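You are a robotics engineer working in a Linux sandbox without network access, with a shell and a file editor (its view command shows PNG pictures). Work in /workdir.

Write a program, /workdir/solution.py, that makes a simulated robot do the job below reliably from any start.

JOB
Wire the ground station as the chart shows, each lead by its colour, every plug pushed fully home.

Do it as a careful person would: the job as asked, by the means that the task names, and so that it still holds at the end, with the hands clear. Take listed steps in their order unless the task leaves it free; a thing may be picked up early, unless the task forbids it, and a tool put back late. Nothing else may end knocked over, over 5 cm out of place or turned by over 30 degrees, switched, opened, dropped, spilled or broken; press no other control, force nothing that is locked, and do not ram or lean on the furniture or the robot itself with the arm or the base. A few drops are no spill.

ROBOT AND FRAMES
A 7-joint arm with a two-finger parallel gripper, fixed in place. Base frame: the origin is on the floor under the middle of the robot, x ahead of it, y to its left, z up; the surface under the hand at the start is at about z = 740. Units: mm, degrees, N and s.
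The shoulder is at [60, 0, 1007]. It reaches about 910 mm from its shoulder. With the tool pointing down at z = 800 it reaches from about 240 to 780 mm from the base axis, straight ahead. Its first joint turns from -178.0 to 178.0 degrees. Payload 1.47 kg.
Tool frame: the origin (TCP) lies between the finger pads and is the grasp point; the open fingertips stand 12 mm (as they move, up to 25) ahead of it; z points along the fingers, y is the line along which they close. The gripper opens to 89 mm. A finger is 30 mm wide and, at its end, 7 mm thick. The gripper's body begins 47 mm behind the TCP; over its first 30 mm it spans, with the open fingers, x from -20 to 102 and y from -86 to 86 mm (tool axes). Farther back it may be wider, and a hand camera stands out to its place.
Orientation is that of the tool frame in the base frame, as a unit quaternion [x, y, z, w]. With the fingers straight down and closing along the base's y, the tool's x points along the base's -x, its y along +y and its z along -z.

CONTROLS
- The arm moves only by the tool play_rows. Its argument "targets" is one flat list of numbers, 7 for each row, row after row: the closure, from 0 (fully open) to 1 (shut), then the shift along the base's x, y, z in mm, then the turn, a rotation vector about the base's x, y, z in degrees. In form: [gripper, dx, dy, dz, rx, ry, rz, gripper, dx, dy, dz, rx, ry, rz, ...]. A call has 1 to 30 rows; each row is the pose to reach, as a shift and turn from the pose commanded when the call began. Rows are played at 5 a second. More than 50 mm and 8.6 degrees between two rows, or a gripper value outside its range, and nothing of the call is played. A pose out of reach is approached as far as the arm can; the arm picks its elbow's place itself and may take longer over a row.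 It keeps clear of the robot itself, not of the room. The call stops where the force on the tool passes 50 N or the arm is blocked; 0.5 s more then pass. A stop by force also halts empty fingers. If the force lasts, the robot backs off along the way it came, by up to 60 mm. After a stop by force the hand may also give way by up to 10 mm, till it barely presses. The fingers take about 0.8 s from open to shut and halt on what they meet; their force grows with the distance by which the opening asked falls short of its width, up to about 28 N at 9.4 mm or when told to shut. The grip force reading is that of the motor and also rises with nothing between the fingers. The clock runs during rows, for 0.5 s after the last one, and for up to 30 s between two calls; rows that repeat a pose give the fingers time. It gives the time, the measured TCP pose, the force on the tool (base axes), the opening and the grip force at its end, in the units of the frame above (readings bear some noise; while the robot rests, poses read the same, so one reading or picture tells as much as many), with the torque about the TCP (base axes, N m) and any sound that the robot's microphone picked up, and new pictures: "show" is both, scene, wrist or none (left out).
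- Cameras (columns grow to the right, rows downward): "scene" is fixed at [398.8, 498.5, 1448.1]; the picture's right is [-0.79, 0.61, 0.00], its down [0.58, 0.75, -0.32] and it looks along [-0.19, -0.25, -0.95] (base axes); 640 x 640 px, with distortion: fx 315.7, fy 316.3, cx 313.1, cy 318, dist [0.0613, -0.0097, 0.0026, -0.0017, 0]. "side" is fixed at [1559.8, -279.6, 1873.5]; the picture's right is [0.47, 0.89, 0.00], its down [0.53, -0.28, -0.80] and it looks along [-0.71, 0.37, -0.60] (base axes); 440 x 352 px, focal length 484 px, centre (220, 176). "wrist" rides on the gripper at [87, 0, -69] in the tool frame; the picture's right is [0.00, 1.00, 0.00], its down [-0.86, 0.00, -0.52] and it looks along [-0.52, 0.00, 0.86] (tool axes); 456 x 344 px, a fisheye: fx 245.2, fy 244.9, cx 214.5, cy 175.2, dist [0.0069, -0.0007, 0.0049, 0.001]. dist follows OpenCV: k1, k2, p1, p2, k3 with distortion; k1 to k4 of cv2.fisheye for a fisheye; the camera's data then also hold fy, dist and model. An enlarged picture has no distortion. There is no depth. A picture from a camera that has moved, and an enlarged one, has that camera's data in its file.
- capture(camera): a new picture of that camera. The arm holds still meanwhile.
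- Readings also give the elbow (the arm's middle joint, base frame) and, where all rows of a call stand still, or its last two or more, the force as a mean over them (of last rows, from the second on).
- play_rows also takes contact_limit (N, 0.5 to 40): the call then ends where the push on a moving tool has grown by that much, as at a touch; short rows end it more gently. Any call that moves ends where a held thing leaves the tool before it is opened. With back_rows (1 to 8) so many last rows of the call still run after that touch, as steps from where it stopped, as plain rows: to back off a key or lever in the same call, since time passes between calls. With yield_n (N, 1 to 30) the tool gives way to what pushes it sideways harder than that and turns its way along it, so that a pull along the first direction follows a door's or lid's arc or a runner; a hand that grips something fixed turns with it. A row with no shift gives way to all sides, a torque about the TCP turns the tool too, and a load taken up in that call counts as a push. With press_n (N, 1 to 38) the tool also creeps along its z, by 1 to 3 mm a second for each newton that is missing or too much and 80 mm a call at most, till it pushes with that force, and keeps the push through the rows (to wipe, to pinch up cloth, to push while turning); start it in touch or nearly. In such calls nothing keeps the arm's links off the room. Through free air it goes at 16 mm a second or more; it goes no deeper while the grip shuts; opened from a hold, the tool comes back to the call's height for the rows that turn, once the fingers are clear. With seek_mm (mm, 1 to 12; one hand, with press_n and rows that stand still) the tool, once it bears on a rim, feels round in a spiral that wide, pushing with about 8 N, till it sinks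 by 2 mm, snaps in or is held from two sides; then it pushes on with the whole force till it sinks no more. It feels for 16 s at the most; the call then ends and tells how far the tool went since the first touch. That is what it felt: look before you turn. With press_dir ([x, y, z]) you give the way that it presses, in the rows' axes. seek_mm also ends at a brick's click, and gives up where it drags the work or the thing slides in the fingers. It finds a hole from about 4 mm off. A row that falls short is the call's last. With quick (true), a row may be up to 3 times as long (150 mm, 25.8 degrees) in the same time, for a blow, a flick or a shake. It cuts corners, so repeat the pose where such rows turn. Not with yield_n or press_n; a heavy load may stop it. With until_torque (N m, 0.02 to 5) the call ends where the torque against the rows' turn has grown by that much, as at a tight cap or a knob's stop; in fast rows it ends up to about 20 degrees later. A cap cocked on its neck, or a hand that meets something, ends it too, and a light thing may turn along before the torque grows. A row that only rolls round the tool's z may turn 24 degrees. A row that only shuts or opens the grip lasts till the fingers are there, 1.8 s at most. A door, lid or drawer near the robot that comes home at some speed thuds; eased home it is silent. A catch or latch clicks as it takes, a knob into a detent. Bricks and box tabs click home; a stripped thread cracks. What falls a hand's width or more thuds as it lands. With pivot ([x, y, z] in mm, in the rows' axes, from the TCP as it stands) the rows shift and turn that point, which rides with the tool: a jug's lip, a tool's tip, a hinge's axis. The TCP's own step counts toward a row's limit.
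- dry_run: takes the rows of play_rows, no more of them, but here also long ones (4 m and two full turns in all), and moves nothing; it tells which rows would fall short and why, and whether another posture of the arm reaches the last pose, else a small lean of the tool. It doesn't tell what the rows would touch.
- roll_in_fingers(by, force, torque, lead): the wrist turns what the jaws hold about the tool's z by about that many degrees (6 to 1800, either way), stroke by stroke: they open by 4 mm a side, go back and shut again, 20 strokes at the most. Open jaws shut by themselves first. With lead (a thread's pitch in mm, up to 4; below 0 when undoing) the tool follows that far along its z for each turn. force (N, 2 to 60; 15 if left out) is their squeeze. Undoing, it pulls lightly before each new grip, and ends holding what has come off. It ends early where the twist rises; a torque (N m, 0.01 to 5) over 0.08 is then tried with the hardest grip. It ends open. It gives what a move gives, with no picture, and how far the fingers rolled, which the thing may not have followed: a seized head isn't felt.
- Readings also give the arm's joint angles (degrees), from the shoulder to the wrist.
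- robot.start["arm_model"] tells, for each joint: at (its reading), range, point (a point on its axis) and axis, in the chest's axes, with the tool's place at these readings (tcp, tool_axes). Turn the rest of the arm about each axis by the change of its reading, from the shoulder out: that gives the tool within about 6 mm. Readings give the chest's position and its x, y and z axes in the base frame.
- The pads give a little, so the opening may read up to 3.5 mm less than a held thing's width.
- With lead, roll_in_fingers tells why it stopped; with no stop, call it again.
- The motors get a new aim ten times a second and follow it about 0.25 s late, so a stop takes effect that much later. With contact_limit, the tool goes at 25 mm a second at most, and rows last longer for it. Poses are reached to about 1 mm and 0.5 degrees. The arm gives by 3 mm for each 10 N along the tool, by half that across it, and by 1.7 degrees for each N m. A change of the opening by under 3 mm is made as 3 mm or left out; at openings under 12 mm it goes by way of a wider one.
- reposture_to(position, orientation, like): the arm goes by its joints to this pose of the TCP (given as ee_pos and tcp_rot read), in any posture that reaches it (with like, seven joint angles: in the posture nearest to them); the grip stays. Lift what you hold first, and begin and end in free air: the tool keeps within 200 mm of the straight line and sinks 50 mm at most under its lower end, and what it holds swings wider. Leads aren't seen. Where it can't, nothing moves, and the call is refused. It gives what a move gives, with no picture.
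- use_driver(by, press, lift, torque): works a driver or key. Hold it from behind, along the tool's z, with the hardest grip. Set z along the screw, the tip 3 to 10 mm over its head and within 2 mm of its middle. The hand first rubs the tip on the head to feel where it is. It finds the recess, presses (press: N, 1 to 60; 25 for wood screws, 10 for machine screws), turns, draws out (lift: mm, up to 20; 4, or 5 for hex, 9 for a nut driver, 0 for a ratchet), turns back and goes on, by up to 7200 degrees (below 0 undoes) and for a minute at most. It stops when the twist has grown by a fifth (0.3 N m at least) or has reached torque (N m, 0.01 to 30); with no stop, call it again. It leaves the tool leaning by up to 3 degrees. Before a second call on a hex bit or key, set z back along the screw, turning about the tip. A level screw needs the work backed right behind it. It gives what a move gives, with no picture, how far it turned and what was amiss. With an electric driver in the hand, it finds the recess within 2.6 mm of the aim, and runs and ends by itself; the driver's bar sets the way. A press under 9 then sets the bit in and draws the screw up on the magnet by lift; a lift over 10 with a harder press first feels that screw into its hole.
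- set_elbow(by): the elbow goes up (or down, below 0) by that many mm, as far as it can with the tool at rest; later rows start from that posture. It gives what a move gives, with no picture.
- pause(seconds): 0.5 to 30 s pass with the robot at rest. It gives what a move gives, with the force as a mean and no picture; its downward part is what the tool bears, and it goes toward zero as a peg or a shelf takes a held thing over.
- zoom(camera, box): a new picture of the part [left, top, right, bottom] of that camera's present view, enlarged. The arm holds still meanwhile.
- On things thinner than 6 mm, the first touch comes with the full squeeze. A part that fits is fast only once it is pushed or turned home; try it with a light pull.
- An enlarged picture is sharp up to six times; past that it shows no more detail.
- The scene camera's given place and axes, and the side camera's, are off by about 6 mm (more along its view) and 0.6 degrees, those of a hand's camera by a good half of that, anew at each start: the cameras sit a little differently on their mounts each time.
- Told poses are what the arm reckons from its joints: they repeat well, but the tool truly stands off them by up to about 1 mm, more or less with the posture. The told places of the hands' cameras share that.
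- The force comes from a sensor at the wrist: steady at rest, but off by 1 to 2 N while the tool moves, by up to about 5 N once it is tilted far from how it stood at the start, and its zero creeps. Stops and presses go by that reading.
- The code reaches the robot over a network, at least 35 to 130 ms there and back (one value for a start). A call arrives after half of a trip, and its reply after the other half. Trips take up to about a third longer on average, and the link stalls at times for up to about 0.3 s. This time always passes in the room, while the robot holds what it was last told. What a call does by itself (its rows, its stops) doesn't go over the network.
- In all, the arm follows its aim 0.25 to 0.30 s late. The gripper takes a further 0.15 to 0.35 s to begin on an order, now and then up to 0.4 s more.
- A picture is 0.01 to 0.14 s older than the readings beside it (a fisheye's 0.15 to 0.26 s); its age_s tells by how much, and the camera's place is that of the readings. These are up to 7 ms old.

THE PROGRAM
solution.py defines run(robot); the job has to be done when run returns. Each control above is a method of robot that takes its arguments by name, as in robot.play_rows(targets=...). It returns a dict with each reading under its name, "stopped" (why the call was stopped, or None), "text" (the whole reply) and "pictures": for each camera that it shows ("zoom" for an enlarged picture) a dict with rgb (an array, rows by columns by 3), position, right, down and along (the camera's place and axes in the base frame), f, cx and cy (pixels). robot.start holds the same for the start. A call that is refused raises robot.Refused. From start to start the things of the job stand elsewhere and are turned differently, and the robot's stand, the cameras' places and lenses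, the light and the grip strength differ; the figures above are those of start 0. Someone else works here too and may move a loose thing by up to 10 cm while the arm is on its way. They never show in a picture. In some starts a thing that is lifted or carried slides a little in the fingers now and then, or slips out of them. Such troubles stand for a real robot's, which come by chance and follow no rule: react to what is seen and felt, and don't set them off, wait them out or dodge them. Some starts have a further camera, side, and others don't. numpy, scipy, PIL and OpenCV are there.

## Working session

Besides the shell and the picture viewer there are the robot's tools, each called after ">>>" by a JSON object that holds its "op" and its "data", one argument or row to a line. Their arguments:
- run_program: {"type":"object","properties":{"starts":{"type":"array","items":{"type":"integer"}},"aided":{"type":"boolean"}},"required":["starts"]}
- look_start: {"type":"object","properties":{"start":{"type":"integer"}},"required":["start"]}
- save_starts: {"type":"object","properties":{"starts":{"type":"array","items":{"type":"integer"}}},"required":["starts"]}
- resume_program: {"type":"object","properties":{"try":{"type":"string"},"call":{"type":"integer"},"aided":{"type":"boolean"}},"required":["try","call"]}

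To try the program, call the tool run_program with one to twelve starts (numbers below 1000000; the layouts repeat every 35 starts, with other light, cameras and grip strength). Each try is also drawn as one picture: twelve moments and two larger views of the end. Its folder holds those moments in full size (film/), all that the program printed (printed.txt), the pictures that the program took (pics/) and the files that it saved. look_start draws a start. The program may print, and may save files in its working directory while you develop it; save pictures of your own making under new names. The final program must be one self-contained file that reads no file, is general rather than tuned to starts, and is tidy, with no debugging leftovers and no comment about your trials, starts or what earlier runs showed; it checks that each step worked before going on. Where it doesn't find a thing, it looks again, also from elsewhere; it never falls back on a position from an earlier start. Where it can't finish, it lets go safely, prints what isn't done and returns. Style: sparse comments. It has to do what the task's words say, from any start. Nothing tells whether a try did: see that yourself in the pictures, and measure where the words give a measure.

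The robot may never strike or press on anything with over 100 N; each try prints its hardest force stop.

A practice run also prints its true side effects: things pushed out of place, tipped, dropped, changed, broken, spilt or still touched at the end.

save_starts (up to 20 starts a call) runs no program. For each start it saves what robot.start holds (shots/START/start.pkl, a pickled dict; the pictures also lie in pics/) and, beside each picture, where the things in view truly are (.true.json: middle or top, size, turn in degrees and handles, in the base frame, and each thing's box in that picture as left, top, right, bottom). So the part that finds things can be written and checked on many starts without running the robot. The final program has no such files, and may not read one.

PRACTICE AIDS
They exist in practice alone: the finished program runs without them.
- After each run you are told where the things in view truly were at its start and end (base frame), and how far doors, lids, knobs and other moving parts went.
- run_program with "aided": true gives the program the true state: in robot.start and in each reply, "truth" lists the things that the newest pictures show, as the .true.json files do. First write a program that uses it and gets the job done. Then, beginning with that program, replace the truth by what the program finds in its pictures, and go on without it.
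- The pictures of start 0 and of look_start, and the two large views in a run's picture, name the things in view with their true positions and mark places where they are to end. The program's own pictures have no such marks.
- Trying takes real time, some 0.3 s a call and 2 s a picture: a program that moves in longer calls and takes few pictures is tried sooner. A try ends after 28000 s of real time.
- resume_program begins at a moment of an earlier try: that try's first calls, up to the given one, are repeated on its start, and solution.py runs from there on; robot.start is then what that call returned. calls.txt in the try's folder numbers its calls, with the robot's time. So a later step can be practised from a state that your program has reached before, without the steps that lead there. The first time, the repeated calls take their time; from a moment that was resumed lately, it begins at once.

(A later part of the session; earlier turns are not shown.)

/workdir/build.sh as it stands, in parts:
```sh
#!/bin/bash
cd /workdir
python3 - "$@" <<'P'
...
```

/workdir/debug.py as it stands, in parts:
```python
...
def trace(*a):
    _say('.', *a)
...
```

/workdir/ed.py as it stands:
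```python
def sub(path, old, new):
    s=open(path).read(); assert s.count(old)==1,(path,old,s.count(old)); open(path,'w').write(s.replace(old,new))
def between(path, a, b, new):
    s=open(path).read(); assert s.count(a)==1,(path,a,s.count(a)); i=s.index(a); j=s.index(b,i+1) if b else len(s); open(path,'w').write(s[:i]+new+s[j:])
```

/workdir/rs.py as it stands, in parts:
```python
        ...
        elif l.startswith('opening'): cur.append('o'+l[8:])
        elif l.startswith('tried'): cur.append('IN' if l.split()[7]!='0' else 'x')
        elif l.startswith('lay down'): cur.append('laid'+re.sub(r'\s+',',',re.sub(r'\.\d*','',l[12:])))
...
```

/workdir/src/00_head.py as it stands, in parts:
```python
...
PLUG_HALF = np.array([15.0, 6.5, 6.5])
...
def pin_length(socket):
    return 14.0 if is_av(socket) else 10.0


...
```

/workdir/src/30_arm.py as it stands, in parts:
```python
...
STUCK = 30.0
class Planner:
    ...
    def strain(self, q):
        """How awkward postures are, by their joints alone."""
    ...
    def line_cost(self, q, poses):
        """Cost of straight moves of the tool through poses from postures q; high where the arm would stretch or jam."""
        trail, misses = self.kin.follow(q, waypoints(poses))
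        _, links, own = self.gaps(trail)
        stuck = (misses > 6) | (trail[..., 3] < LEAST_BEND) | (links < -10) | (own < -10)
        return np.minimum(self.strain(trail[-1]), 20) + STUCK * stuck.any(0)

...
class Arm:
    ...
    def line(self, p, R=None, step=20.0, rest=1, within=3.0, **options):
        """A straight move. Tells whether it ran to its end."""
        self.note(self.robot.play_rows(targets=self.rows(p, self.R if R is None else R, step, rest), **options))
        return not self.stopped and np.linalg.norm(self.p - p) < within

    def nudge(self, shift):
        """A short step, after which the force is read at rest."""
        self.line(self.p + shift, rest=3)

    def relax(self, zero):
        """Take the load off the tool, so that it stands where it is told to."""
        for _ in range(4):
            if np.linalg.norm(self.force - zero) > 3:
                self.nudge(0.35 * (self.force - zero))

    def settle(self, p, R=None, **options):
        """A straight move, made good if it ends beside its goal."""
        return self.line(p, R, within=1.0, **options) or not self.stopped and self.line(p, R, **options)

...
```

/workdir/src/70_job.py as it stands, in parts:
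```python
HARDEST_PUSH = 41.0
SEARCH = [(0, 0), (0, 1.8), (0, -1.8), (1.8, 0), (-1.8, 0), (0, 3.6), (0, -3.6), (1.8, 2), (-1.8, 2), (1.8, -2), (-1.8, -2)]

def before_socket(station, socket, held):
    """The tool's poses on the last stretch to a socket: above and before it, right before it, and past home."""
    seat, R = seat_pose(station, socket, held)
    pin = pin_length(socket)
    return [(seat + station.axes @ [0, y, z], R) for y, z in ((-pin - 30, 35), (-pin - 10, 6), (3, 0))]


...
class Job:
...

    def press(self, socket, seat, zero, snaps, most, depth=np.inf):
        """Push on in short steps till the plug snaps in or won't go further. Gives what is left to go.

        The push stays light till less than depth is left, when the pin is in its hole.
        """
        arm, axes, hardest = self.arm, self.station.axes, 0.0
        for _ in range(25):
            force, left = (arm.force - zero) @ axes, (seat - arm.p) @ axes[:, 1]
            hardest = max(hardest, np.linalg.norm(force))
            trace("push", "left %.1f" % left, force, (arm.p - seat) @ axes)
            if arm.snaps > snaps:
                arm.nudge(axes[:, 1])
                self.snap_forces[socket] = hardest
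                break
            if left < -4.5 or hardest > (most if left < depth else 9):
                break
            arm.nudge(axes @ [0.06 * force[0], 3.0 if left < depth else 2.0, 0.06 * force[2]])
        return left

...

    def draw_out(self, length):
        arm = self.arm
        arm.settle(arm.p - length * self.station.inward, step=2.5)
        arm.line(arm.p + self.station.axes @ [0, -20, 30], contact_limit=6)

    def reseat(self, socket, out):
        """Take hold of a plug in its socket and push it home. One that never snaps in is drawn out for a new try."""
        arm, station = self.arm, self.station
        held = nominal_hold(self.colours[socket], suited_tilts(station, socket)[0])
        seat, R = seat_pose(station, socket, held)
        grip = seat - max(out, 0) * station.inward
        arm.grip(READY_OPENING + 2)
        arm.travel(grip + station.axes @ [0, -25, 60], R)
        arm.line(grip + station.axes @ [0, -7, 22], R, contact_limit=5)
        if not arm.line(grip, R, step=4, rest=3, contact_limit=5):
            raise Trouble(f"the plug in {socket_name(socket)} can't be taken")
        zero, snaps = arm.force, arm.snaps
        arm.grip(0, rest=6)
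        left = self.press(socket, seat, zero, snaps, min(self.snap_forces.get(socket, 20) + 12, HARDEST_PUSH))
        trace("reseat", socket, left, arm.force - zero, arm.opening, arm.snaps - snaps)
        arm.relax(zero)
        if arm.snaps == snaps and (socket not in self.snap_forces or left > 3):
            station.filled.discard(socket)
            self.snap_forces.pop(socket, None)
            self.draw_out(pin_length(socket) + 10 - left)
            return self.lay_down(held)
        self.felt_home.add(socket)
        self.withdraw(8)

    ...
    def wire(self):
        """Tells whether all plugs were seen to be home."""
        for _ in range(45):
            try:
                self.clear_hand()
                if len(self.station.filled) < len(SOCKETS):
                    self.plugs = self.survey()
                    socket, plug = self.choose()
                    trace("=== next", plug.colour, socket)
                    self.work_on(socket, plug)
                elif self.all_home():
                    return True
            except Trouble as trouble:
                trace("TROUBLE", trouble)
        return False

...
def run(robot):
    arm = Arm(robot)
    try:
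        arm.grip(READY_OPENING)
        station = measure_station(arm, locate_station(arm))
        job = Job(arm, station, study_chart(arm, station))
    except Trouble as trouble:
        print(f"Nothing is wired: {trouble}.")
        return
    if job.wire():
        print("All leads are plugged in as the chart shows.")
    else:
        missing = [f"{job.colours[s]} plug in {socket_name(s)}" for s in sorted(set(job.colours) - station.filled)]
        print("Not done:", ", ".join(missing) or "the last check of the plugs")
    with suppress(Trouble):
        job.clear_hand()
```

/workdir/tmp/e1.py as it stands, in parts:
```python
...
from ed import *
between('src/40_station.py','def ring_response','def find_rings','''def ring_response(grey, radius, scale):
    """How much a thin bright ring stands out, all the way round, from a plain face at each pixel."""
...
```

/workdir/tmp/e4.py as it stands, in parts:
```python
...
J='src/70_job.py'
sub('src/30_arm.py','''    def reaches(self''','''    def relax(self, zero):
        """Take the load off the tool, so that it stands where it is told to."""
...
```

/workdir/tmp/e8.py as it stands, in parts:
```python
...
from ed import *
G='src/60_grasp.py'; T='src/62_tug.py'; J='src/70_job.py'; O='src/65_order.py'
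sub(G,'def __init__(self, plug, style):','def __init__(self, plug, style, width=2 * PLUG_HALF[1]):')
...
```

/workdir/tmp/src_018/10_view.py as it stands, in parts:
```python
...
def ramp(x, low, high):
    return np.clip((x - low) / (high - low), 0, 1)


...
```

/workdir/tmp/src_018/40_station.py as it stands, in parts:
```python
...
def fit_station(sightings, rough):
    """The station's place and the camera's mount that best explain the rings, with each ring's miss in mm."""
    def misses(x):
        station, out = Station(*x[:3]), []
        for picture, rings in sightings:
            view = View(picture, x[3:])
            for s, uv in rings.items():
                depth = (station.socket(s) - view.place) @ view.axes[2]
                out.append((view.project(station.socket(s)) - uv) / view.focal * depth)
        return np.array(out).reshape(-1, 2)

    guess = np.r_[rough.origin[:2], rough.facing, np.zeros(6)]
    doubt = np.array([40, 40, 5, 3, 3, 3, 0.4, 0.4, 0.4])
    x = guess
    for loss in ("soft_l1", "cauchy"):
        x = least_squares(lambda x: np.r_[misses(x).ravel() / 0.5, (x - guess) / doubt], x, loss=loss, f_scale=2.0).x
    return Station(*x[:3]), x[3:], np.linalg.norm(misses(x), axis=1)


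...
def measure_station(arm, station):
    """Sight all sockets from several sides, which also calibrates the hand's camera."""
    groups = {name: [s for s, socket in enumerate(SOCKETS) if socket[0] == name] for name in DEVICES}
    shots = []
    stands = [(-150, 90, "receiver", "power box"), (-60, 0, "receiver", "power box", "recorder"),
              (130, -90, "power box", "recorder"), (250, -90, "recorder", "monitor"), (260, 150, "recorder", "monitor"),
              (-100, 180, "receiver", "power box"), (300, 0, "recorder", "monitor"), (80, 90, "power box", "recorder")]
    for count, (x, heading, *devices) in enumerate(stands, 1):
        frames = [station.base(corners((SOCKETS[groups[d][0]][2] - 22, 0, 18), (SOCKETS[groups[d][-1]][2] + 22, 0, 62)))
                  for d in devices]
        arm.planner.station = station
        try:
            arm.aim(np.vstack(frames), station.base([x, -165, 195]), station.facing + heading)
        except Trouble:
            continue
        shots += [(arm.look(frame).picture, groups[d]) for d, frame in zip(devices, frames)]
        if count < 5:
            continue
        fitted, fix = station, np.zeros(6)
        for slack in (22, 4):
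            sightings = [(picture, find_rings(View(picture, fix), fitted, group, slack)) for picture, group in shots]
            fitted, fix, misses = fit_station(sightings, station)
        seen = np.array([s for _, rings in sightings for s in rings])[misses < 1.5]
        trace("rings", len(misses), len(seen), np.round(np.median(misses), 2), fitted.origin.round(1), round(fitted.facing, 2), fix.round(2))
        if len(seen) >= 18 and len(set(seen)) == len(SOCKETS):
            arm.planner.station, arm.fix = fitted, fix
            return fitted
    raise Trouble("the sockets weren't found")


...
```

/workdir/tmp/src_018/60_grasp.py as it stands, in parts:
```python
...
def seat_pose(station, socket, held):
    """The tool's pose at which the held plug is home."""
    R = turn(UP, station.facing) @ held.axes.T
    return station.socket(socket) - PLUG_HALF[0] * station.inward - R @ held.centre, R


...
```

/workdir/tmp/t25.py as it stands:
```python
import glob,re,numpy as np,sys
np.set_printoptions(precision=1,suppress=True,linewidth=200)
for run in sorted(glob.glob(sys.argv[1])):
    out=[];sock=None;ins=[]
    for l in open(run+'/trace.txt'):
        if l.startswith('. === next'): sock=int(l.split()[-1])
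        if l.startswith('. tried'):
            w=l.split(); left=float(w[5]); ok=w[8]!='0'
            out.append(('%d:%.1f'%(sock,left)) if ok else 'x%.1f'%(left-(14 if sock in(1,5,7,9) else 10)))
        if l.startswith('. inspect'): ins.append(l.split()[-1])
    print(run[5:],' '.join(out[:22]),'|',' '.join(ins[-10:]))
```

```bash
cd /workdir && cp -r src tmp/src_021 && cat > tmp/e40.py <<'E'
import sys; sys.path.insert(0,'/workdir')
from ed import *
J='src/70_job.py'
between(J,'    def press(self','    def draw_out',
'''    def press(self, socket, seat, zero, snaps, most, entered):
        """Push on in short steps till the plug snaps in or won't go further. Tells whether the pin is in its hole.

        Till the pin gives way or is well past the socket's face, the push stays light.
        """
        arm, axes, hardest, touch = self.arm, self.station.axes, 0.0, -np.inf
        for _ in range(25):
            force, left = (arm.force - zero) @ axes, (seat - arm.p) @ axes[:, 1]
            hardest = max(hardest, np.linalg.norm(force))
            touch = max(touch, left) if force[1] < -2 else touch
            entered = entered or left < max(touch - 0.7, pin_length(socket) - 4.5)
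            trace("push", "left %.1f" % left, force, (arm.p - seat) @ axes)
            if arm.snaps > snaps:
                arm.nudge(axes[:, 1])
                self.snap_forces[socket] = hardest
                break
            if left < -4.5 or hardest > (most if entered else LIGHT_PUSH):
                break
            arm.nudge(axes @ [0.06 * force[0], 3.0 if entered else 2.0, 0.06 * force[2]])
        trace("pressed", "left %.1f" % left, "force %.0f" % np.linalg.norm(arm.force - zero), arm.snaps - snaps)
        arm.relax(zero)
        return entered

    def push_home(self, socket, held):
        """Feel for the socket's hole and push the held plug in. Tells whether it snapped home."""
        arm, station = self.arm, self.station
        seat, R = seat_pose(station, socket, held)
        pin, snaps, droop = pin_length(socket), arm.snaps, 1.5 * held.axes[2, 0] ** 2
        arm.line(*before_socket(station, socket, held)[1], step=10, rest=0, contact_limit=6)
        for right, up in SEARCH:
            start = seat + station.axes @ [right, -pin - 4.5, up + droop]
            if not arm.settle(start, R, step=5, rest=3):
                trace("NOT AT START", arm.p - start)
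                break
            zero = arm.force
            arm.line(start + 9.5 * station.inward, R, step=1.5, rest=0, contact_limit=4)
            entered = self.press(socket, seat, zero, snaps, HARDEST_PUSH, False)
            trace("tried", right, up, "left %.1f" % ((seat - arm.p) @ station.inward), "force 0", arm.snaps - snaps, (arm.p - seat) @ station.axes)
            if entered or arm.snaps > snaps or arm.opening < PLUG_HALF[1]:
                break
        left = (seat - arm.p) @ station.inward
        if arm.snaps == snaps:
            self.draw_out(pin + 10 - left)
            return False
        # Where a plug snapped home tells how deep the sockets truly lie.
        station.origin -= np.clip(left - PAD_GIVE, -1.5, 2.5) / (1 + len(self.snap_forces)) * station.inward
        trace("origin", station.origin)
        return True

''')
sub(J,'HARDEST_PUSH = 41.0\n','LIGHT_PUSH, HARDEST_PUSH = 11.0, 41.0\nPAD_GIVE = 0.5\n')
sub(J,'''        left = self.press(socket, seat, zero, snaps, min(self.snap_forces.get(socket, 20) + 12, HARDEST_PUSH))
        trace("reseat", socket, left, arm.force - zero, arm.opening, arm.snaps - snaps)
        arm.relax(zero)
        if arm.snaps == snaps and (socket not in self.snap_forces or left > 3):
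''','''        self.press(socket, seat, zero, snaps, min(self.snap_forces.get(socket, 20) + 12, HARDEST_PUSH), True)
        left = (seat - arm.p) @ station.inward
        trace("reseat", socket, left, arm.force - zero, arm.opening, arm.snaps - snaps)
        if arm.snaps == snaps and (socket not in self.snap_forces or left > 3.5):
''')
sub(J,'''            except Trouble as trouble:
                trace("TROUBLE", trouble)''','''            except (Trouble, self.arm.robot.Refused) as trouble:
                trace("TROUBLE", trouble)''')
sub(J,'''    except Trouble as trouble:
        print(f"Nothing''','''    except (Trouble, robot.Refused) as trouble:
        print(f"Nothing''')
sub(J,'with suppress(Trouble):','with suppress(Trouble, robot.Refused):')
S='src/40_station.py'
sub(S,'loss=loss, f_scale=2.0','loss=loss, f_scale=5.0')
sub(S,'[misses < 1.5]','[misses < 2.5]')
A='src/30_arm.py'
sub(A,'''(links < -10) | (own < -10)
        return np.minimum(self.strain(trail[-1]), 20) + STUCK * stuck.any(0)''','''(links < -10) | (own < -35)
        return np.minimum(self.strain(trail[-1]), 20) + 5 * ramp(own.min(0), 0, -35) + STUCK * stuck.any(0)''')
E
python3 tmp/e40.py && ./build.sh debug.py && sed -i 's/l.split()\[7\]!=/l.split()[7]!=/' rs.py && grep -n "tried" rs.py; grep -m3 -A3 "tried" runs/019_start28/trace.txt | cut -c1-150
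```

```text
1840 solution.py
18:        elif l.startswith('tried'): cur.append('IN' if l.split()[7]!='0' else 'x')
. tried 0 0 left 0.3 force 19 1 [-0.4 -0.2  0. ]
   #58 88s rows [-130.3  -24.2   62.2] [-1.13, -2.79, -2.92] 12.7 [ 84  18   9 126  -7  26   8]  
   #59 89s rows [-130.3  -24.2   62.2] [-1.19, -1.14, -5.8] 12.7 [ 84  18   9 127  -7  26   8]  
   #60 90s rows [-130.4  -24.3   62.1] [-0.18, -2.85, -2.93] 12.7 [ 85  18   9 127  -7  26   9]  
--
. tried 0 0 left 0.8 force 19 1 [-0.6 -0.3 -0.2]
   #102 156s rows [123.1 -23.1  61.9] [1.21, -2.22, -3.32] 12.7 [ 51  26  15 116  -4  30 -22]  
   #103 158s rows [123.1 -23.1  61.9] [1.77, -1.44, -4.83] 12.7 [ 51  26  15 116  -4  30 -22]  
   #104 159s rows [123.1 -23.2  61.8] [1.2, -2.02, -2.5] 12.7 [ 51  26  15 116  -4  30 -22]  
--
. tried 0 0 left 0.9 force 14 1 [-0.3 -0.4 -1. ]
   #150 233s rows [-180.4  -30.    64.5] [0.39, -3.82, -2.25] 12.7 [-62 -17 160 141 -10  -4  21]  
   #151 234s rows [-180.3  -30.    64.5] [-0.53, -2.31, -3.85] 12.7 [-62 -17 160 141 -10  -4  21]  
   #152 236s rows [-180.4  -30.2   64.3] [0.03, -1.19, -1.2] 12.7 [-61 -17 160 141 -10  -4  21]  
```

>>> {"op": "run_program", "data": {
  "starts": [29,50,68,66,52,69]
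}}

```text
start 29: the program ran to its end; ended at 880 s after 578 calls; force stops 0; side effects: none; picture: runs/022_start29/film.png
truly, at the start (base frame, mm): red lead middle [308.0, 297.0, 743.0]; red plug middle [66.0, 315.0, 746.0], turned 86.0 degrees; red plug middle [550.0, 279.0, 746.0], turned -94.0 degrees; yellow lead middle [542.0, 354.0, 743.0]; yellow plug middle [301.0, 311.0, 746.0], turned 100.0 degrees; yellow plug middle [782.0, 398.0, 746.0], turned -81.0 degrees; blue lead middle [278.0, 422.0, 743.0]; blue plug middle [36.0, 399.0, 746.0], turned 94.0 degrees; blue plug middle [519.0, 450.0, 746.0], turned -85.0 degrees; orange lead middle [430.0, 417.0, 744.0]; orange plug middle [194.0, 367.0, 746.0], turned 98.0 degrees; orange plug middle [669.0, 450.0, 746.0], turned -80.0 degrees; purple lead middle [401.0, 375.0, 744.0]; purple plug middle [161.0, 419.0, 747.0], turned 85.0 degrees; purple plug middle [643.0, 338.0, 747.0], turned -97.0 degrees
truly, at the end (base frame, mm): red lead middle [218.0, 353.0, 759.0]; red plug middle [130.0, 475.0, 780.0], turned 0.0 degrees; red plug middle [310.0, 475.0, 780.0], turned 0.0 degrees; yellow lead middle [321.0, 368.0, 757.0]; yellow plug middle [180.0, 477.0, 780.0], turned 0.0 degrees; yellow plug middle [434.0, 477.0, 780.0], turned 0.0 degrees; blue lead middle [350.0, 367.0, 754.0]; blue plug middle [262.0, 475.0, 780.0], turned 0.0 degrees; blue plug middle [482.0, 475.0, 780.0], turned 0.0 degrees; orange lead middle [488.0, 363.0, 757.0]; orange plug middle [358.0, 475.0, 780.0], turned 0.0 degrees; orange plug middle [612.0, 475.0, 780.0], turned 0.0 degrees; purple lead middle [581.0, 352.0, 758.0]; purple plug middle [530.0, 477.0, 780.0], turned 0.0 degrees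; purple plug middle [662.0, 477.0, 780.0], turned 0.0 degrees
All leads are plugged in as the chart shows.

start 50: the program ran to its end; ended at 1014 s after 653 calls; force stops 0; side effects: none; picture: runs/022_start50/film.png
truly, at the start (base frame, mm): red lead middle [132.0, 394.0, 743.0]; red plug middle [-110.0, 405.0, 746.0], turned 91.0 degrees; red plug middle [373.0, 389.0, 746.0], turned -82.0 degrees; yellow lead middle [383.0, 404.0, 744.0]; yellow plug middle [166.0, 316.0, 747.0], turned 131.0 degrees; yellow plug middle [624.0, 411.0, 746.0], turned -92.0 degrees; blue lead middle [205.0, 359.0, 743.0]; blue plug middle [-37.0, 353.0, 749.0], turned 93.0 degrees; blue plug middle [448.0, 357.0, 749.0], turned -90.0 degrees; orange lead middle [313.0, 394.0, 743.0]; orange plug middle [75.0, 439.0, 746.0], turned 88.0 degrees; orange plug middle [550.0, 344.0, 746.0], turned -102.0 degrees; purple lead middle [94.0, 405.0, 744.0]; purple plug middle [-141.0, 342.0, 746.0], turned 100.0 degrees; purple plug middle [332.0, 450.0, 746.0], turned -89.0 degrees
truly, at the end (base frame, mm): red lead middle [133.0, 397.0, 767.0]; red plug middle [-20.0, 475.0, 780.0], turned 1.0 degrees; red plug middle [160.0, 475.0, 780.0], turned 1.0 degrees; yellow lead middle [173.0, 373.0, 755.0]; yellow plug middle [30.0, 477.0, 780.0], turned 0.0 degrees; yellow plug middle [284.0, 477.0, 780.0], turned 0.0 degrees; blue lead middle [192.0, 376.0, 762.0]; blue plug middle [112.0, 475.0, 780.0], turned 0.0 degrees; blue plug middle [332.0, 475.0, 780.0], turned 0.0 degrees; orange lead middle [310.0, 392.0, 763.0]; orange plug middle [208.0, 475.0, 780.0], turned -1.0 degrees; orange plug middle [462.0, 475.0, 780.0], turned 0.0 degrees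; purple lead middle [362.0, 413.0, 773.0]; purple plug middle [379.0, 477.0, 780.0], turned -1.0 degrees; purple plug middle [511.0, 477.0, 780.0], turned -2.0 degrees
All leads are plugged in as the chart shows.

start 68: the program ran to its end; ended at 1124 s after 731 calls; force stops 0; side effects: none; picture: runs/022_start68/film.png
truly, at the start (base frame, mm): red lead middle [218.0, 300.0, 743.0]; red plug middle [-24.0, 304.0, 746.0], turned 89.0 degrees; red plug middle [461.0, 297.0, 746.0], turned -91.0 degrees; yellow lead middle [313.0, 373.0, 744.0]; yellow plug middle [75.0, 317.0, 746.0], turned 98.0 degrees; yellow plug middle [551.0, 429.0, 746.0], turned -79.0 degrees; blue lead middle [239.0, 333.0, 743.0]; blue plug middle [-3.0, 324.0, 746.0], turned 96.0 degrees; blue plug middle [482.0, 335.0, 746.0], turned -90.0 degrees; orange lead middle [323.0, 359.0, 743.0]; orange plug middle [83.0, 372.0, 747.0], turned 97.0 degrees; orange plug middle [563.0, 357.0, 746.0], turned -82.0 degrees; purple lead middle [118.0, 369.0, 743.0]; purple plug middle [-119.0, 304.0, 746.0], turned 105.0 degrees; purple plug middle [355.0, 431.0, 746.0], turned -75.0 degrees
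truly, at the end (base frame, mm): red lead middle [118.0, 372.0, 756.0]; red plug middle [-20.0, 474.0, 780.0], turned 1.0 degrees; red plug middle [160.0, 475.0, 780.0], turned 1.0 degrees; yellow lead middle [187.0, 387.0, 761.0]; yellow plug middle [30.0, 477.0, 780.0], turned 0.0 degrees; yellow plug middle [284.0, 477.0, 780.0], turned 1.0 degrees; blue lead middle [255.0, 392.0, 758.0]; blue plug middle [112.0, 475.0, 780.0], turned 0.0 degrees; blue plug middle [332.0, 474.0, 780.0], turned 0.0 degrees; orange lead middle [318.0, 371.0, 757.0]; orange plug middle [208.0, 475.0, 780.0], turned 0.0 degrees; orange plug middle [462.0, 475.0, 781.0], turned 0.0 degrees; purple lead middle [388.0, 378.0, 759.0]; purple plug middle [380.0, 477.0, 780.0], turned 0.0 degrees; purple plug middle [512.0, 477.0, 780.0], turned 0.0 degrees
All leads are plugged in as the chart shows.

start 66: the program ran to its end; ended at 1169 s after 765 calls; force stops 1, the hardest at 50 N; side effects: none; picture: runs/022_start66/film.png
truly, at the start (base frame, mm): red lead middle [293.0, -265.0, 743.0]; red plug middle [266.0, -24.0, 746.0], turned 6.0 degrees; red plug middle [316.0, -507.0, 746.0], turned -174.0 degrees; yellow lead middle [259.0, -480.0, 743.0]; yellow plug middle [281.0, -236.0, 747.0], turned -10.0 degrees; yellow plug middle [249.0, -725.0, 746.0], turned 177.0 degrees; blue lead middle [276.0, -369.0, 743.0]; blue plug middle [257.0, -127.0, 746.0], turned 4.0 degrees; blue plug middle [294.0, -611.0, 746.0], turned -176.0 degrees; orange lead middle [411.0, -508.0, 743.0]; orange plug middle [408.0, -265.0, 746.0], turned 0.0 degrees; orange plug middle [415.0, -751.0, 746.0], turned -179.0 degrees; purple lead middle [397.0, -321.0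, 743.0]; purple plug middle [405.0, -76.0, 746.0], turned -2.0 degrees; purple plug middle [391.0, -566.0, 746.0], turned 178.0 degrees
truly, at the end (base frame, mm): red lead middle [354.0, -284.0, 759.0]; red plug middle [424.0, -131.0, 780.0], turned -88.0 degrees; red plug middle [425.0, -311.0, 780.0], turned -88.0 degrees; yellow lead middle [322.0, -286.0, 758.0]; yellow plug middle [427.0, -180.0, 780.0], turned -90.0 degrees; yellow plug middle [427.0, -434.0, 780.0], turned -90.0 degrees; blue lead middle [307.0, -373.0, 759.0]; blue plug middle [425.0, -262.0, 780.0], turned -90.0 degrees; blue plug middle [425.0, -482.0, 780.0], turned -90.0 degrees; orange lead middle [328.0, -484.0, 754.0]; orange plug middle [425.0, -358.0, 780.0], turned -90.0 degrees; orange plug middle [424.0, -612.0, 781.0], turned 177.0 degrees; purple lead middle [363.0, -514.0, 768.0]; purple plug middle [427.0, -529.0, 780.0], turned -92.0 degrees; purple plug middle [427.0, -662.0, 780.0], turned -91.0 degrees
All leads are plugged in as the chart shows.

start 52: the program ran to its end; ended at 980 s after 641 calls; force stops 0; side effects: none; picture: runs/022_start52/film.png
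truly, at the start (base frame, mm): red lead middle [250.0, 333.0, 743.0]; red plug middle [7.0, 331.0, 746.0], turned 91.0 degrees; red plug middle [493.0, 336.0, 746.0], turned -89.0 degrees; yellow lead middle [356.0, 424.0, 744.0]; yellow plug middle [119.0, 368.0, 746.0], turned 95.0 degrees; yellow plug middle [590.0, 495.0, 746.0], turned -74.0 degrees; blue lead middle [220.0, 409.0, 744.0]; blue plug middle [-21.0, 412.0, 746.0], turned 99.0 degrees; blue plug middle [461.0, 394.0, 746.0], turned -90.0 degrees; orange lead middle [381.0, 439.0, 745.0]; orange plug middle [140.0, 443.0, 746.0], turned 97.0 degrees; orange plug middle [623.0, 437.0, 746.0], turned -88.0 degrees; purple lead middle [194.0, 427.0, 743.0]; purple plug middle [-43.0, 378.0, 746.0], turned 90.0 degrees; purple plug middle [428.0, 499.0, 746.0], turned -74.0 degrees
truly, at the end (base frame, mm): red lead middle [144.0, 413.0, 754.0]; red plug middle [30.0, 524.0, 779.0], turned 0.0 degrees; red plug middle [210.0, 525.0, 780.0], turned 0.0 degrees; yellow lead middle [242.0, 436.0, 755.0]; yellow plug middle [80.0, 527.0, 780.0], turned 0.0 degrees; yellow plug middle [334.0, 527.0, 780.0], turned 0.0 degrees; blue lead middle [268.0, 424.0, 759.0]; blue plug middle [162.0, 525.0, 780.0], turned -32.0 degrees; blue plug middle [382.0, 525.0, 780.0], turned 0.0 degrees; orange lead middle [363.0, 438.0, 760.0]; orange plug middle [258.0, 525.0, 780.0], turned 0.0 degrees; orange plug middle [512.0, 525.0, 780.0], turned 1.0 degrees; purple lead middle [532.0, 428.0, 763.0]; purple plug middle [430.0, 527.0, 780.0], turned 0.0 degrees; purple plug middle [562.0, 527.0, 780.0], turned 0.0 degrees
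All leads are plugged in as the chart shows.

start 69: the program ran to its end; ended at 1052 s after 715 calls; force stops 0; side effects: none; picture: runs/022_start69/film.png
truly, at the start (base frame, mm): red lead middle [167.0, 378.0, 743.0]; red plug middle [-75.0, 388.0, 746.0], turned 88.0 degrees; red plug middle [410.0, 369.0, 746.0], turned -92.0 degrees; yellow lead middle [473.0, 539.0, 743.0]; yellow plug middle [229.0, 549.0, 746.0], turned 88.0 degrees; yellow plug middle [717.0, 530.0, 746.0], turned -88.0 degrees; blue lead middle [350.0, 507.0, 744.0]; blue plug middle [118.0, 442.0, 746.0], turned 94.0 degrees; blue plug middle [581.0, 581.0, 746.0], turned -78.0 degrees; orange lead middle [377.0, 455.0, 744.0]; orange plug middle [144.0, 505.0, 746.0], turned 72.0 degrees; orange plug middle [614.0, 474.0, 746.0], turned -79.0 degrees; purple lead middle [174.0, 571.0, 743.0]; purple plug middle [-70.0, 597.0, 746.0], turned 82.0 degrees; purple plug middle [418.0, 569.0, 746.0], turned -84.0 degrees
truly, at the end (base frame, mm): red lead middle [118.0, 452.0, 759.0]; red plug middle [30.0, 574.0, 780.0], turned 0.0 degrees; red plug middle [210.0, 574.0, 780.0], turned 0.0 degrees; yellow lead middle [237.0, 475.0, 763.0]; yellow plug middle [80.0, 577.0, 780.0], turned 0.0 degrees; yellow plug middle [334.0, 577.0, 780.0], turned 0.0 degrees; blue lead middle [268.0, 461.0, 756.0]; blue plug middle [162.0, 575.0, 780.0], turned 0.0 degrees; blue plug middle [382.0, 575.0, 781.0], turned 0.0 degrees; orange lead middle [389.0, 469.0, 757.0]; orange plug middle [259.0, 574.0, 780.0], turned 3.0 degrees; orange plug middle [512.0, 574.0, 779.0], turned -1.0 degrees; purple lead middle [423.0, 497.0, 765.0]; purple plug middle [429.0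, 576.0, 780.0], turned -1.0 degrees; purple plug middle [562.0, 577.0, 780.0], turned 0.0 degrees
All leads are plugged in as the chart shows.
```

```bash
cd /workdir && python3 rs.py runs/022_* | cut -c1-220; python3 tmp/t25.py 'runs/022*' | cut -c1-200; grep -n -i -B12 -A8 "50 N\|passe\|force" runs/022_start66/trace.txt | grep -v "^.*\. \(tried\|pressed\)" | grep -i -B12 -A8 "rows.*stop" | head -5; grep -n "rows" runs/022_start66/trace.txt | grep -v "touch" | grep -i "stop\|passed" | cut -c1-220
```

```text
== runs/022_start29 12
#174 orange 4 (0,0,180,22,0) c4.8/0.0 tug(3,([-57,-112]),([158,20]),([53,-97])) t-0.54 o3.0 TUG
#491 red 3 (10,0,0,0,4) c2.1/0.19 tug(1,([164.,-209]),([-117,24]),([102.,-195])) t-0.44 o3.0 TUG
#521 red 3 (10,0,0,0,0) c0.0/0.0 t-0.42 o12.9 IN real 1001 s, cpu 42 s, sim 880 s
== runs/022_start50 14
#371 blue 6 (10,0,0,0,0) c10.0/3.88 tug(3,([85,-194]),([-178,-25]),([119,-177])) t0.26 o3.3 TUG
#401 blue 6 (37,0,0,0,0) c7.2/1.55 tug(2,([32,-190.]),([-138,-17]),([-21,-191])) t-0.04 o3.3 TUG
#482 red 0 (28,0,0,0,0) c0.3/0.0 t0.19 o12.8 no way to no way to laid[-268,-95,6]
#564 red 3 (0,0,180,12,0) c4.4/0.03 t0.31 o12.8 laid[204,-95,6]
#595 red 3 (10,0,0,0,0) c0.0/0.0 t0.08 o12.8 IN real 1319 s, cpu 57 s, sim 1014 s
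== runs/022_start52 14
#180 purple 7 (10,0,0,0,4) c3.6/0.55 t8.18 !something is in way of finge
#201 purple 7 (28,0,0,0,4) c6.2/0.58 tug(6,([59,-111]),([158,20.]),([81,-108])) t-0.54 o3.2 TUG! CAUGHT [161.4 -97.1  76. ] [-2.3  
#326 purple 7 (0,0,0,22,0) c5.4/0.16 tug(3,([189,-110]),([179,6]),([202,-107])) t-0.54 o2.8 TUG
#356 purple 7 (0,0,180,22,0) c4.8/0.0 tug(7,([359,-113]),([88,-108]),([323.,-132])) t-0.39 o13.2 laid[,207,-145,6]
#584 blue 2 (10,0,0,0,0) c4.0/0.99 t6.28 o13.2 IN real 1331 s, cpu 53 s, sim 980 s
== runs/022_start66 15
#180 purple 9 (0,8,0,0,0) c3.1/0.01 t0.81 o13.7 laid[254,-95,6]
#261 purple 7 (10,0,0,0,0) c0.0/0.0 t0.48 o12.8 x IN
#411 orange 4 (0,20,180,0,0) c6.6/0.0 notug t-0.27 o14.8 laid[,-60,-135,6]
#535 orange 8 (10,26,0,0,0) c7.3/0.0 notug t-0.62 o14.4 laid[,295,-115,6]
#566 orange 8 (47,0,0,0,0) c0.3/0.0 t0.18 o13.2 x x !orange plug slipped out
#637 orange 8 (47,0,0,0,0) c3.9/0.92 t5.08 o13.2 x laid[,285,-115,6]
#698 orange 8 (47,0,0,0,0) c0.2/0.0 t0.28 o13.2 IN real 1449 s, cpu 54 s, sim 1168 s
== runs/022_start68 17
#87 purple 7 (28,0,-24,0,4) c6.9/0.49 tug(10,([197,-123]),([34,20.]),([-30,-133])) t-0.14 o13.2 !plug didn't come up
#208 purple 7 (28,0,0,0,4) c5.8/0.47 tug(7,([78,-136.]),([122,67]),([63,-120])) t0.46 o3.1 TUG
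#334 purple 7 (0,0,180,22,0) c5.1/0.04 tug(3,([130,-84]),([99,11]),([154,-84])) t0.56 o3.1 TUG! CAUGHT [218.9 -74.1  86.7] [-2.5  
#414 yellow 1 (0,0,180,22,0) c4.8/0.0 tug(2,([1,-164]),([160.,0]),([73,-168])) t3.66 o0.4 TUG!
#444 yellow 1 (0,0,180,22,0) c4.8/0.0 tug(5,([119,-100]),([138,-115]),([106,-155])) t0.31 o13.2 laid[,-39,-185,6]
#475 yellow 1 (10,0,0,0,4) c2.2/0.23 t0.38 o13.9 !fingers didn't shut on what 
#499 yellow 1 (19,0,-12,0,4) c4.3/0.41 tug(1,([34,-202]),([135,36]),([93,-182])) t3.16 o0.8 TUG
#671 orange 8 (47,0,0,0,0) c0.2/0.0 t-0.02 o13.2 IN real 1474 s, cpu 60 s, sim 1124 s
== runs/022_start69 15
#85 yellow 1 (47,-8,-24,0,0) c7.4/1.04 notug t0.54 o14.0 !fingers didn't shut on what 
#205 orange 8 (47,0,0,0,0) c0.3/0.0 t-0.62 o12.7 x IN
#263 orange 4 (10,0,0,0,4) c3.0/0.42 t0.18 o13.3 !orange lead got caught or sl
#341 purple 9 (10,20,0,0,0) c6.3/0.0 notug t-0.16 o13.5 laid[,206,-125,6]
#371 purple 9 (47,0,0,0,0) c0.2/0.0 t-0.82 o13.3 x IN missing p
#434 purple 7 (19,-8,-12,0,0) c1.1/0.0 t0.28 o14.0 IN missing p
#488 red 3 (10,0,0,0,0) c0.0/0.0 t-0.12 o12.7 IN missing p
#588 blue 6 !blue plug is no longer there
#611 blue 6 nograsp tug(5,([253,-68]),([-127.,-59.]),([223,-81])) t-0.14 o3.1 TUG! CAUGHT [ 141.1 -121.4   95.5] [0.3
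#653 blue 6 (10,8,12,0,0) c1.7/0.0 t-0.72 o13.3 x IN real 1402 s, cpu 69 s, sim 1052 s
022_start29 1:2.5 5:1.1 8:0.6 4:0.1 9:0.6 6:1.7 7:1.2 2:1.2 0:0.2 3:1.4 | -0.2 -0.1 -0.7 -0.4 -0.5 0.2 0.3 0.2 0.9 0.8
022_start50 8:-0.6 4:0.3 9:-0.1 7:0.1 1:0.5 5:-0.1 2:0.5 6:0.6 0:0.3 3:0.7 | 0.9 0.9 0.7 0.6 0.7 0.5 0.6 0.7 0.7 0.8
022_start52 1:0.9 5:-0.7 9:-0.5 0:2.4 3:0.9 7:0.7 4:0.1 8:-4.6 6:0.2 2:3.2 | -0.1 -0.6 -1.1 -1.2 -1.4 -1.3 -1.6 -1.4 -1.2 -1.4
022_start66 1:-0.1 5:0.6 0:1.3 9:-3.0 x-2.5 7:1.6 3:0.9 6:0.7 4:0.9 2:0.9 x-2.8 x-12.9 x-16.3 8:-0.1 | 0.6 0.2 0.2 0.4 0.2 0.2 0.1 0.5 -0.1 0.3
022_start68 9:0.0 2:0.7 6:0.1 0:0.6 3:0.9 7:0.5 1:0.1 5:0.3 4:0.6 8:0.4 | 0.9 0.4 0.6 0.7 0.4 0.5 1.0 0.7 0.9 1.2
022_start69 0:0.4 1:-0.3 5:1.0 x-1.0 8:1.5 4:1.1 x1.5 9:0.2 7:2.3 3:0.7 2:0.4 x-2.0 6:0.2 | -0.6 -0.4 -1.4 -0.2 -0.3 -1.0 -0.8 0.4 -0.3 -0.5
294-   #240 362s rows [351.8 -39.5  63.4] [-17.76, 9.38, 3.62] 12.8 [-106   84   70   62  -29   49  -70]  
295-. push left 7.4 [ -9.2 -17.4   3.3] [-0.2 -7.4  1.3]
296-   #241 364s rows [351.8 -39.4  63.4] [-21.73, 11.29, 4.33] 12.8 [-106   84   69   61  -29   50  -70]  
297-. push left 7.3 [-11.1 -21.4   4. ] [-0.2 -7.3  1.3]
298-   #242 365s rows [351.9 -39.1  63.5] [-26.34, 13.09, 4.01] 13.2 [-105   84   69   61  -29   50  -69]  
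306:   #246 371s rows [351.6 -29.1  62.9] [-35.01, 11.84, 4.19] 13.2 [-104   83   68   61  -29   49  -69] stopped in row 4: passed its limit at 50 N (the readings are snap
```

```bash
cd /workdir && sed -n 270,318p runs/022_start66/trace.txt | cut -c1-170; echo; awk '/=== next orange 8/{c++} c==2' runs/022_start66/trace.txt | grep -E "push|hold|tried|TROUBLE|pressed" | cut -c1-150
```

```text
   #224 pic
. hold [-1.1  0.6 -0.5] [-0.2  0.3  0.2 -0.4] raw [-1.1 -0.6 -1.  -1.7]
   #226 339s rows [ 240.2 -102.3  112.2] [-0.1, 0.0, 0.0] 12.8 [-62  26   4 129  19 -24 -13]  
   #227 342s rows [285.  -91.5 112. ] [-0.1, 0.2, 0.4] 12.8 [-110   43   43  116  -26   -8  -18]  
   #228 345s rows [352.4 -76.5 112.7] [-0.2, 0.4, 0.2] 13.2 [-112   79   72   67  -27   52  -69]  
   #229 346s rows [351.9 -76.1  96.8] [-0.1, 0.8, 0.4] 13.2 [-112   80   71   67  -27   51  -70]  
   #230 pic
. hold [-1.1  0.7 -0.5] [-0.2  0.4  0.2 -0.5] raw [-1.1 -0.5 -0.9 -1.8]
   #231 349s rows [351.7 -56.2  68. ] [-0.8, 0.8, 0.1] 13.2 [-109   83   70   64  -29   49  -70]  
   #232 350s rows [352.  -50.1  62.8] [-0.32, 0.23, 0.32] 13.2 [-108   84   70   65  -30   48  -70]  
   #233 352s rows [352.  -44.9  63. ] [0.0, 0.5, 0.2] 13.2 [-107   84   70   63  -29   49  -70] stopped in row 6: touch 
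. push left 12.8 [-0.3  0.3 -0.1] [ -0.  -12.8   0.9]
   #234 354s rows [351.8 -43.7  63.5] [-2.3, 1.55, 1.06] 13.2 [-107   84   70   63  -29   49  -70]  
. push left 11.6 [-1.3 -2.   0.7] [ -0.2 -11.6   1.4]
   #235 355s rows [351.8 -42.4  63.4] [-3.23, 2.42, 2.38] 13.2 [-106   84   70   62  -29   49  -70]  
. push left 10.3 [-2.2 -2.9  2.1] [ -0.2 -10.3   1.3]
   #236 356s rows [351.9 -42.1  63.6] [-5.74, 3.47, 1.84] 13.2 [-106   84   70   62  -29   49  -70]  
. push left 10.0 [-3.2 -5.4  1.5] [ -0.1 -10.    1.5]
   #237 358s rows [351.8 -41.6  63.5] [-8.0, 4.58, 1.88] 13.2 [-106   84   70   62  -29   49  -70]  
. push left 9.5 [-4.4 -7.7  1.6] [-0.2 -9.5  1.4]
   #238 359s rows [351.7 -39.5  63.3] [-9.39, 4.7, 2.0] 12.8 [-106   84   70   62  -29   49  -70]  
. push left 7.4 [-4.5 -9.1  1.7] [-0.3 -7.4  1.2]
   #239 361s rows [351.8 -39.5  63.3] [-13.63, 7.4, 3.0] 12.8 [-106   84   70   62  -29   49  -70]  
. push left 7.4 [ -7.2 -13.3   2.7] [-0.2 -7.4  1.2]
   #240 362s rows [351.8 -39.5  63.4] [-17.76, 9.38, 3.62] 12.8 [-106   84   70   62  -29   49  -70]  
. push left 7.4 [ -9.2 -17.4   3.3] [-0.2 -7.4  1.3]
   #241 364s rows [351.8 -39.4  63.4] [-21.73, 11.29, 4.33] 12.8 [-106   84   69   61  -29   50  -70]  
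. push left 7.3 [-11.1 -21.4   4. ] [-0.2 -7.3  1.3]
   #242 365s rows [351.9 -39.1  63.5] [-26.34, 13.09, 4.01] 13.2 [-105   84   69   61  -29   50  -69]  
. push left 7.0 [-12.9 -26.    3.7] [-0.1 -7.   1.4]
   #243 367s rows [351.9 -39.   63.5] [-29.42, 14.41, 4.53] 13.2 [-105   83   69   61  -29   50  -69]  
. push left 6.9 [-14.2 -29.1   4.2] [-0.1 -6.9  1.4]
   #244 368s rows [352.1 -39.   63.5] [-31.93, 13.73, 4.67] 13.2 [-105   83   69   61  -29   49  -69]  
. push left 6.9 [-13.5 -31.6   4.3] [ 0.1 -6.9  1.4]
   #245 369s rows [352.3 -38.7  63.5] [-35.75, 14.89, 5.23] 13.2 [-105   83   68   61  -29   50  -68]  
. push left 6.6 [-14.7 -35.4   4.9] [ 0.3 -6.6  1.4]
   #246 371s rows [351.6 -29.1  62.9] [-35.01, 11.84, 4.19] 13.2 [-104   83   68   61  -29   49  -69] stopped in row 4: passed its limit at 50 N (the readings are snap
. push left -3.0 [-11.6 -34.7   3.9] [-0.4  3.   0.8]
   #247 372s rows [351.7 -29.1  62.9] [-2.46, 0.89, -0.04] 13.2 [-104   83   68   61  -29   49  -69]  
. pressed left -3.0 force 2 1
. tried 0 0 left -3.0 force 0 1 [-0.3  3.   0.8]
. origin [ 440.9 -310.6  740. ]
   #248 374s rows [352.2 -29.7  63. ] [-2.37, -0.41, 0.03] 21.6 [-104   83   68   61  -29   49  -69]  
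   #249 375s rows [351.8 -36.2  86.8] [-0.2, 0.6, 0.2] 22.1 [-105   81   69   62  -28   50  -68]  
   #250 376s rows [352.3 -38.1  86.6] [-0.5, 0.5, 0.0] 22.1 [-106   81   69   62  -28   50  -68]  
   #251 384s rows [351.5 -37.4 250.7] [-0.5, 0.8, 0.2] 22.1 [-103   69   74   54  -24   64  -61]  
   #252 386s rp [ 290.  -184.1  269.8] [-105   35   42   73   -8   74  -68] dq 2   
   #254 pic
   #255 pic

. hold [-0.7  0.6 -0.2] [-0.1  0.3  0.1 -0.2] raw [-0.7 -0.3 -0.7 -1.1]
. hold [-0.7  0.9 -0.1] [-0.1  0.3  0.1 -0.2] raw [-0.6 -0.2 -0.7 -1.1]
. push left 8.4 [-0.3 -0.  -0. ] [ 0.1 -8.4  0.7]
. push left 8.3 [-0.9 -2.2  0.7] [ 0.1 -8.3  0.8]
. push left 8.2 [-3.3 -5.6  1.8] [ 0.3 -8.2  0.9]
. push left 8.1 [-4.4 -8.1  2.7] [ 0.3 -8.1  1. ]
. push left 8.1 [ -5.4 -10.7   3.5] [ 0.3 -8.1  1.1]
. pressed left 8.1 force 13 0
. tried 0 0 left 7.2 force 0 0 [-0.8 -7.2  1.4]
. push left 8.2 [-0.5 -0.9 -0.6] [-0.5 -8.2  1.8]
. push left 8.1 [-1.6 -3.3 -0.7] [-0.3 -8.1  2. ]
. push left 7.7 [-2.7 -5.   0.7] [-0.2 -7.7  1.9]
. push left 7.2 [-2.7 -6.7  0.7] [-0.3 -7.2  2.2]
. push left 6.7 [ -4.8 -10.5   2.8] [-0.2 -6.7  2.2]
. push left 6.1 [ -6.  -13.8   3.5] [-0.  -6.1  2.1]
. push left 5.9 [ -6.7 -16.5   3. ] [-0.  -5.9  2.3]
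. push left 5.3 [ -8.2 -20.2   3.8] [-0.  -5.3  2.5]
. push left 4.9 [ -9.1 -23.5   4.5] [ 0.3 -4.9  2.5]
. push left 4.6 [-10.7 -27.2   5.3] [ 0.5 -4.6  2.3]
. push left 4.5 [-12.4 -30.6   6.4] [ 0.6 -4.5  2.4]
. push left 4.2 [-12.8 -33.4   5.9] [ 0.9 -4.2  2.5]
. push left 4.1 [-12.9 -36.3   6.4] [ 0.8 -4.1  2.7]
. push left -3.3 [ -9.4 -31.6   3. ] [-0.3  3.3  1.8]
. push left -3.3 [ -9.7 -35.    3.8] [-0.4  3.3  1.8]
. push left -3.4 [-10.7 -38.7   3.4] [-0.4  3.4  1.8]
. push left -3.4 [-12.4 -42.7   4.4] [-0.4  3.4  1.9]
. pressed left -3.4 force 45 0
. tried 0 1.8 left -2.9 force 0 0 [-0.7  2.9  1.4]
. TROUBLE the orange plug slipped out
```

```bash
cd /workdir && awk '/=== next orange 8/{c++} c==3' runs/022_start66/trace.txt | grep -E "push|hold|tried|TROUBLE|pressed|touch " | grep -v rows | cut -c1-150 | head -30; echo;  awk '/=== next orange 8/{c++} c==1' runs/022_start52/trace.txt | grep -E "push|hold|tried|TROUBLE|pressed" | cut -c1-150 | head -22; echo; awk '/=== next red 0/{c++} c==1' runs/022_start50/trace.txt | head -40 | cut -c1-230
```

```text
. touch 5.08
. hold [-0.4 -0.4 -8.1] [-0.6  0.1  0.5 -0.1] raw [-1.  -0.6  0.9 -0.2]
. hold [-0.4 -0.4 -7.7] [-0.6  0.1  0.6 -0.1] raw [-1.  -0.6  0.9 -0.2]
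. push left 6.0 [-2.8 -1.8 -1.1] [-0.3 -6.   0.6]
. push left 5.5 [-2.8 -3.1 -0.9] [-0.3 -5.5  0.6]
. push left 4.8 [-4.  -5.2  0.8] [-0.4 -4.8  0.3]
. push left 4.5 [-5.2 -8.2  1.7] [-0.3 -4.5  0.3]
. push left 4.4 [ -5.9 -11.4   1.5] [-0.3 -4.4  0.5]
. push left 4.1 [ -6.8 -14.8   2.1] [-0.3 -4.1  0.6]
. push left 3.8 [ -8.1 -18.4   3. ] [-0.2 -3.8  0.7]
. push left 3.4 [ -8.6 -21.4   3.4] [ 0.3 -3.4  0.7]
. push left 3.3 [-10.6 -24.7   4.6] [ 0.3 -3.3  0.8]
. push left 3.2 [-11.8 -28.2   5.5] [ 0.4 -3.2  0.9]
. push left 2.7 [-10.3 -30.1   5.4] [ 1.  -2.7  1. ]
. push left 0.8 [-10.1 -31.4   4.7] [ 1.  -0.8  1.2]
. push left 0.7 [-12.  -34.4   5.7] [ 1.  -0.7  1.3]
. push left 0.4 [-13.3 -37.5   6.7] [ 1.1 -0.4  1.5]
. push left -6.6 [-12.4 -34.6   7.4] [-0.9  6.6  3.7]
. pressed left -6.6 force 38 0
. tried 0 0 left -6.3 force 0 0 [-1.1  6.3  3.5]

. hold [0.6 0.3 2.2] [-0.1  0.2 -0.1  0.1] raw [0.5 0.8 0.4 0.7]
. hold [ 1.7 -0.1  4. ] [-0.   0.1 -0.2  0.2] raw [1.5 1.7 1.4 2.2]
. push left 7.4 [-0.7 -0.6 -0.2] [ 0.  -7.4  0.7]
. push left 7.3 [-1.2 -2.7  0.7] [ 0.  -7.3  0.8]
. push left 6.2 [-2.3 -5.2  1.2] [ 0.1 -6.2  0.8]
. push left 5.2 [-3.4 -8.9  2.3] [ 0.3 -5.2  1.1]
. push left 4.3 [ -4.1 -12.3   2.9] [ 0.6 -4.3  1. ]
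. push left 3.8 [ -4.4 -16.3   3.2] [ 1.1 -3.8  1.2]
. push left 3.1 [ -5.6 -21.    3.8] [ 1.8 -3.1  1.3]
. push left 2.7 [ -6.4 -24.5   4.4] [ 2.1 -2.7  1.3]
. push left 0.3 [ -6.7 -25.1   3.2] [ 1.9 -0.3  1.1]
. push left -5.1 [ -5.6 -21.3   2. ] [ 0.7  5.1 -0.1]
. pressed left -5.1 force 24 1
. tried 0 0 left -4.6 force 0 1 [-0.3  4.6 -0.3]
. hold [-0.6 -0.4 -0.5] [-0.2  0.1  0.1  0. ] raw [-0.6 -0.2 -0.2 -0.3]
. hold [-0.9 -0.6 -0.3] [-0.3  0.1  0.1 -0. ] raw [-0.8 -0.4 -0.2 -0.4]
. push left 8.6 [0.1 0.3 0. ] [-0.5 -8.6 -0.4]
. push left 8.2 [-0.1 -2.5 -1. ] [-0.5 -8.2 -0.2]
. push left 7.4 [-0.6 -4.6 -0.6] [-0.2 -7.4 -0.5]
. push left 6.0 [-1.9 -7.6  1.1] [-0.2 -6.  -0.3]
. push left 5.2 [ -2.8 -11.6   2.6] [-0.2 -5.2 -0.2]
. push left 3.6 [ -4.2 -16.2   4.1] [-0.2 -3.6 -0.2]

. === next red 0
   #483 756s rp [-195.6  -83.4  156.3] [140  -7 -41 136   7  48 -85] dq 7   
   #485 pic
. close [-0.9  1.4  0. ] ((28, 0, 0, 0, 0), 0.3, 'clutter', 0.0, 'bite', 83)
. hover costs [9.  9.8 9.9] [5.5 9.  9. ]
   #486 759s rp [-254.3  -84.5   95. ] [  78    5   23  139   43   40 -114] dq 0   
   #489 pic
. refine [-0.1 -0.3  0. ] -0.1
   #490 762s rows [-254.1  -85.    77.7] [0.2, 0.4, 0.7] 18.7 [  79    8   23  139   44   37 -115]  
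   #491 764s rows [-253.7  -84.3   48. ] [0.1, 0.2, 0.5] 18.7 [  78   13   24  139   46   32 -118]  
   #492 766s rows [-253.6  -84.7   29.3] [0.2, 0.1, 1.2] 18.7 [  78   16   24  138   46   29 -121] stopped in row 12: touch 
. touch 0.19
   #493 768s rows [-253.5  -84.6   30.2] [-0.3, 0.1, 0.6] 18.7 [  78   16   24  138   46   29 -120]  
   #494 770s rows [-253.5  -84.6   30.1] [-0.25, 0.18, 0.6] 12.8 [  78   16   24  138   46   29 -120]  
. opening 12.8
   #495 773s rows [-253.8  -84.7   75.1] [0.3, 0.3, 0.5] 12.8 [  77    8   24  139   43   36 -115]  
   #496 pic
. hold [ 0.2 -0.7 -0.6] [-0.4  0.1  0.   0.1] raw [-0.1  0.5  0.5  0.6]
. no way to carry
. no way to carry
   #498 774s rows [-253.2  -84.6   90.5] [0.0, 0.1, 0.1] 12.8 [  77    6   24  139   42   39 -114]  
   #499 776s rows [-255.1 -101.7   89.4] [0.3, 0.6, 0.6] 13.2 [  80   -2   28  149   62   25 -103]  
   #500 778s rows [-254.9 -100.3   61.1] [-0.2, 0.7, 0.3] 12.8 [  80    4   29  148   68   20 -110]  
. lay down at [-268.5  -95.     6.5]
   #501 780s rows [-255.4 -100.5   32. ] [0.2, 0.5, 0.6] 12.8 [  80   11   30  146   75   16 -119]  
   #502 782s rows [-255.4 -100.5   32. ] [0.26, 0.48, 0.76] 22.0 [  80   11   30  146   75   16 -119]  
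   #503 783s rows [-254.9 -100.6   55.9] [-0.3, 0.5, 0.8] 22.0 [  79    6   30  148   69   19 -111]  
   #504 792s rows [-255.1 -100.4  250.9] [0.5, 0.5, 0.2] 22.0 [ 76 -24  23 141  43  53 -80]  
   #505 794s rp [ -70.6 -150.7  294. ] [ 87 -46 -16 153  24  53 -41] dq 1   
   #506 796s rp [-150.  -186.7  270.6] [111 -48  -8 152 -11  61  19] dq 3   
   #508 pic
   #509 pic
   #510 pic
   #511 800s rp [ 290.5 -186.3  270.3] [ 57  -3 -24 116  13  60 -62] dq 1   
   #513 pic
   #514 pic
   #515 pic
. survey #515 [1, 2, 4, 5, 6, 7, 8, 9] 2
. option red 0 [-271.  -94.] 66 8.2 ((28, 0, 0, 0, 0), 0.2)
```

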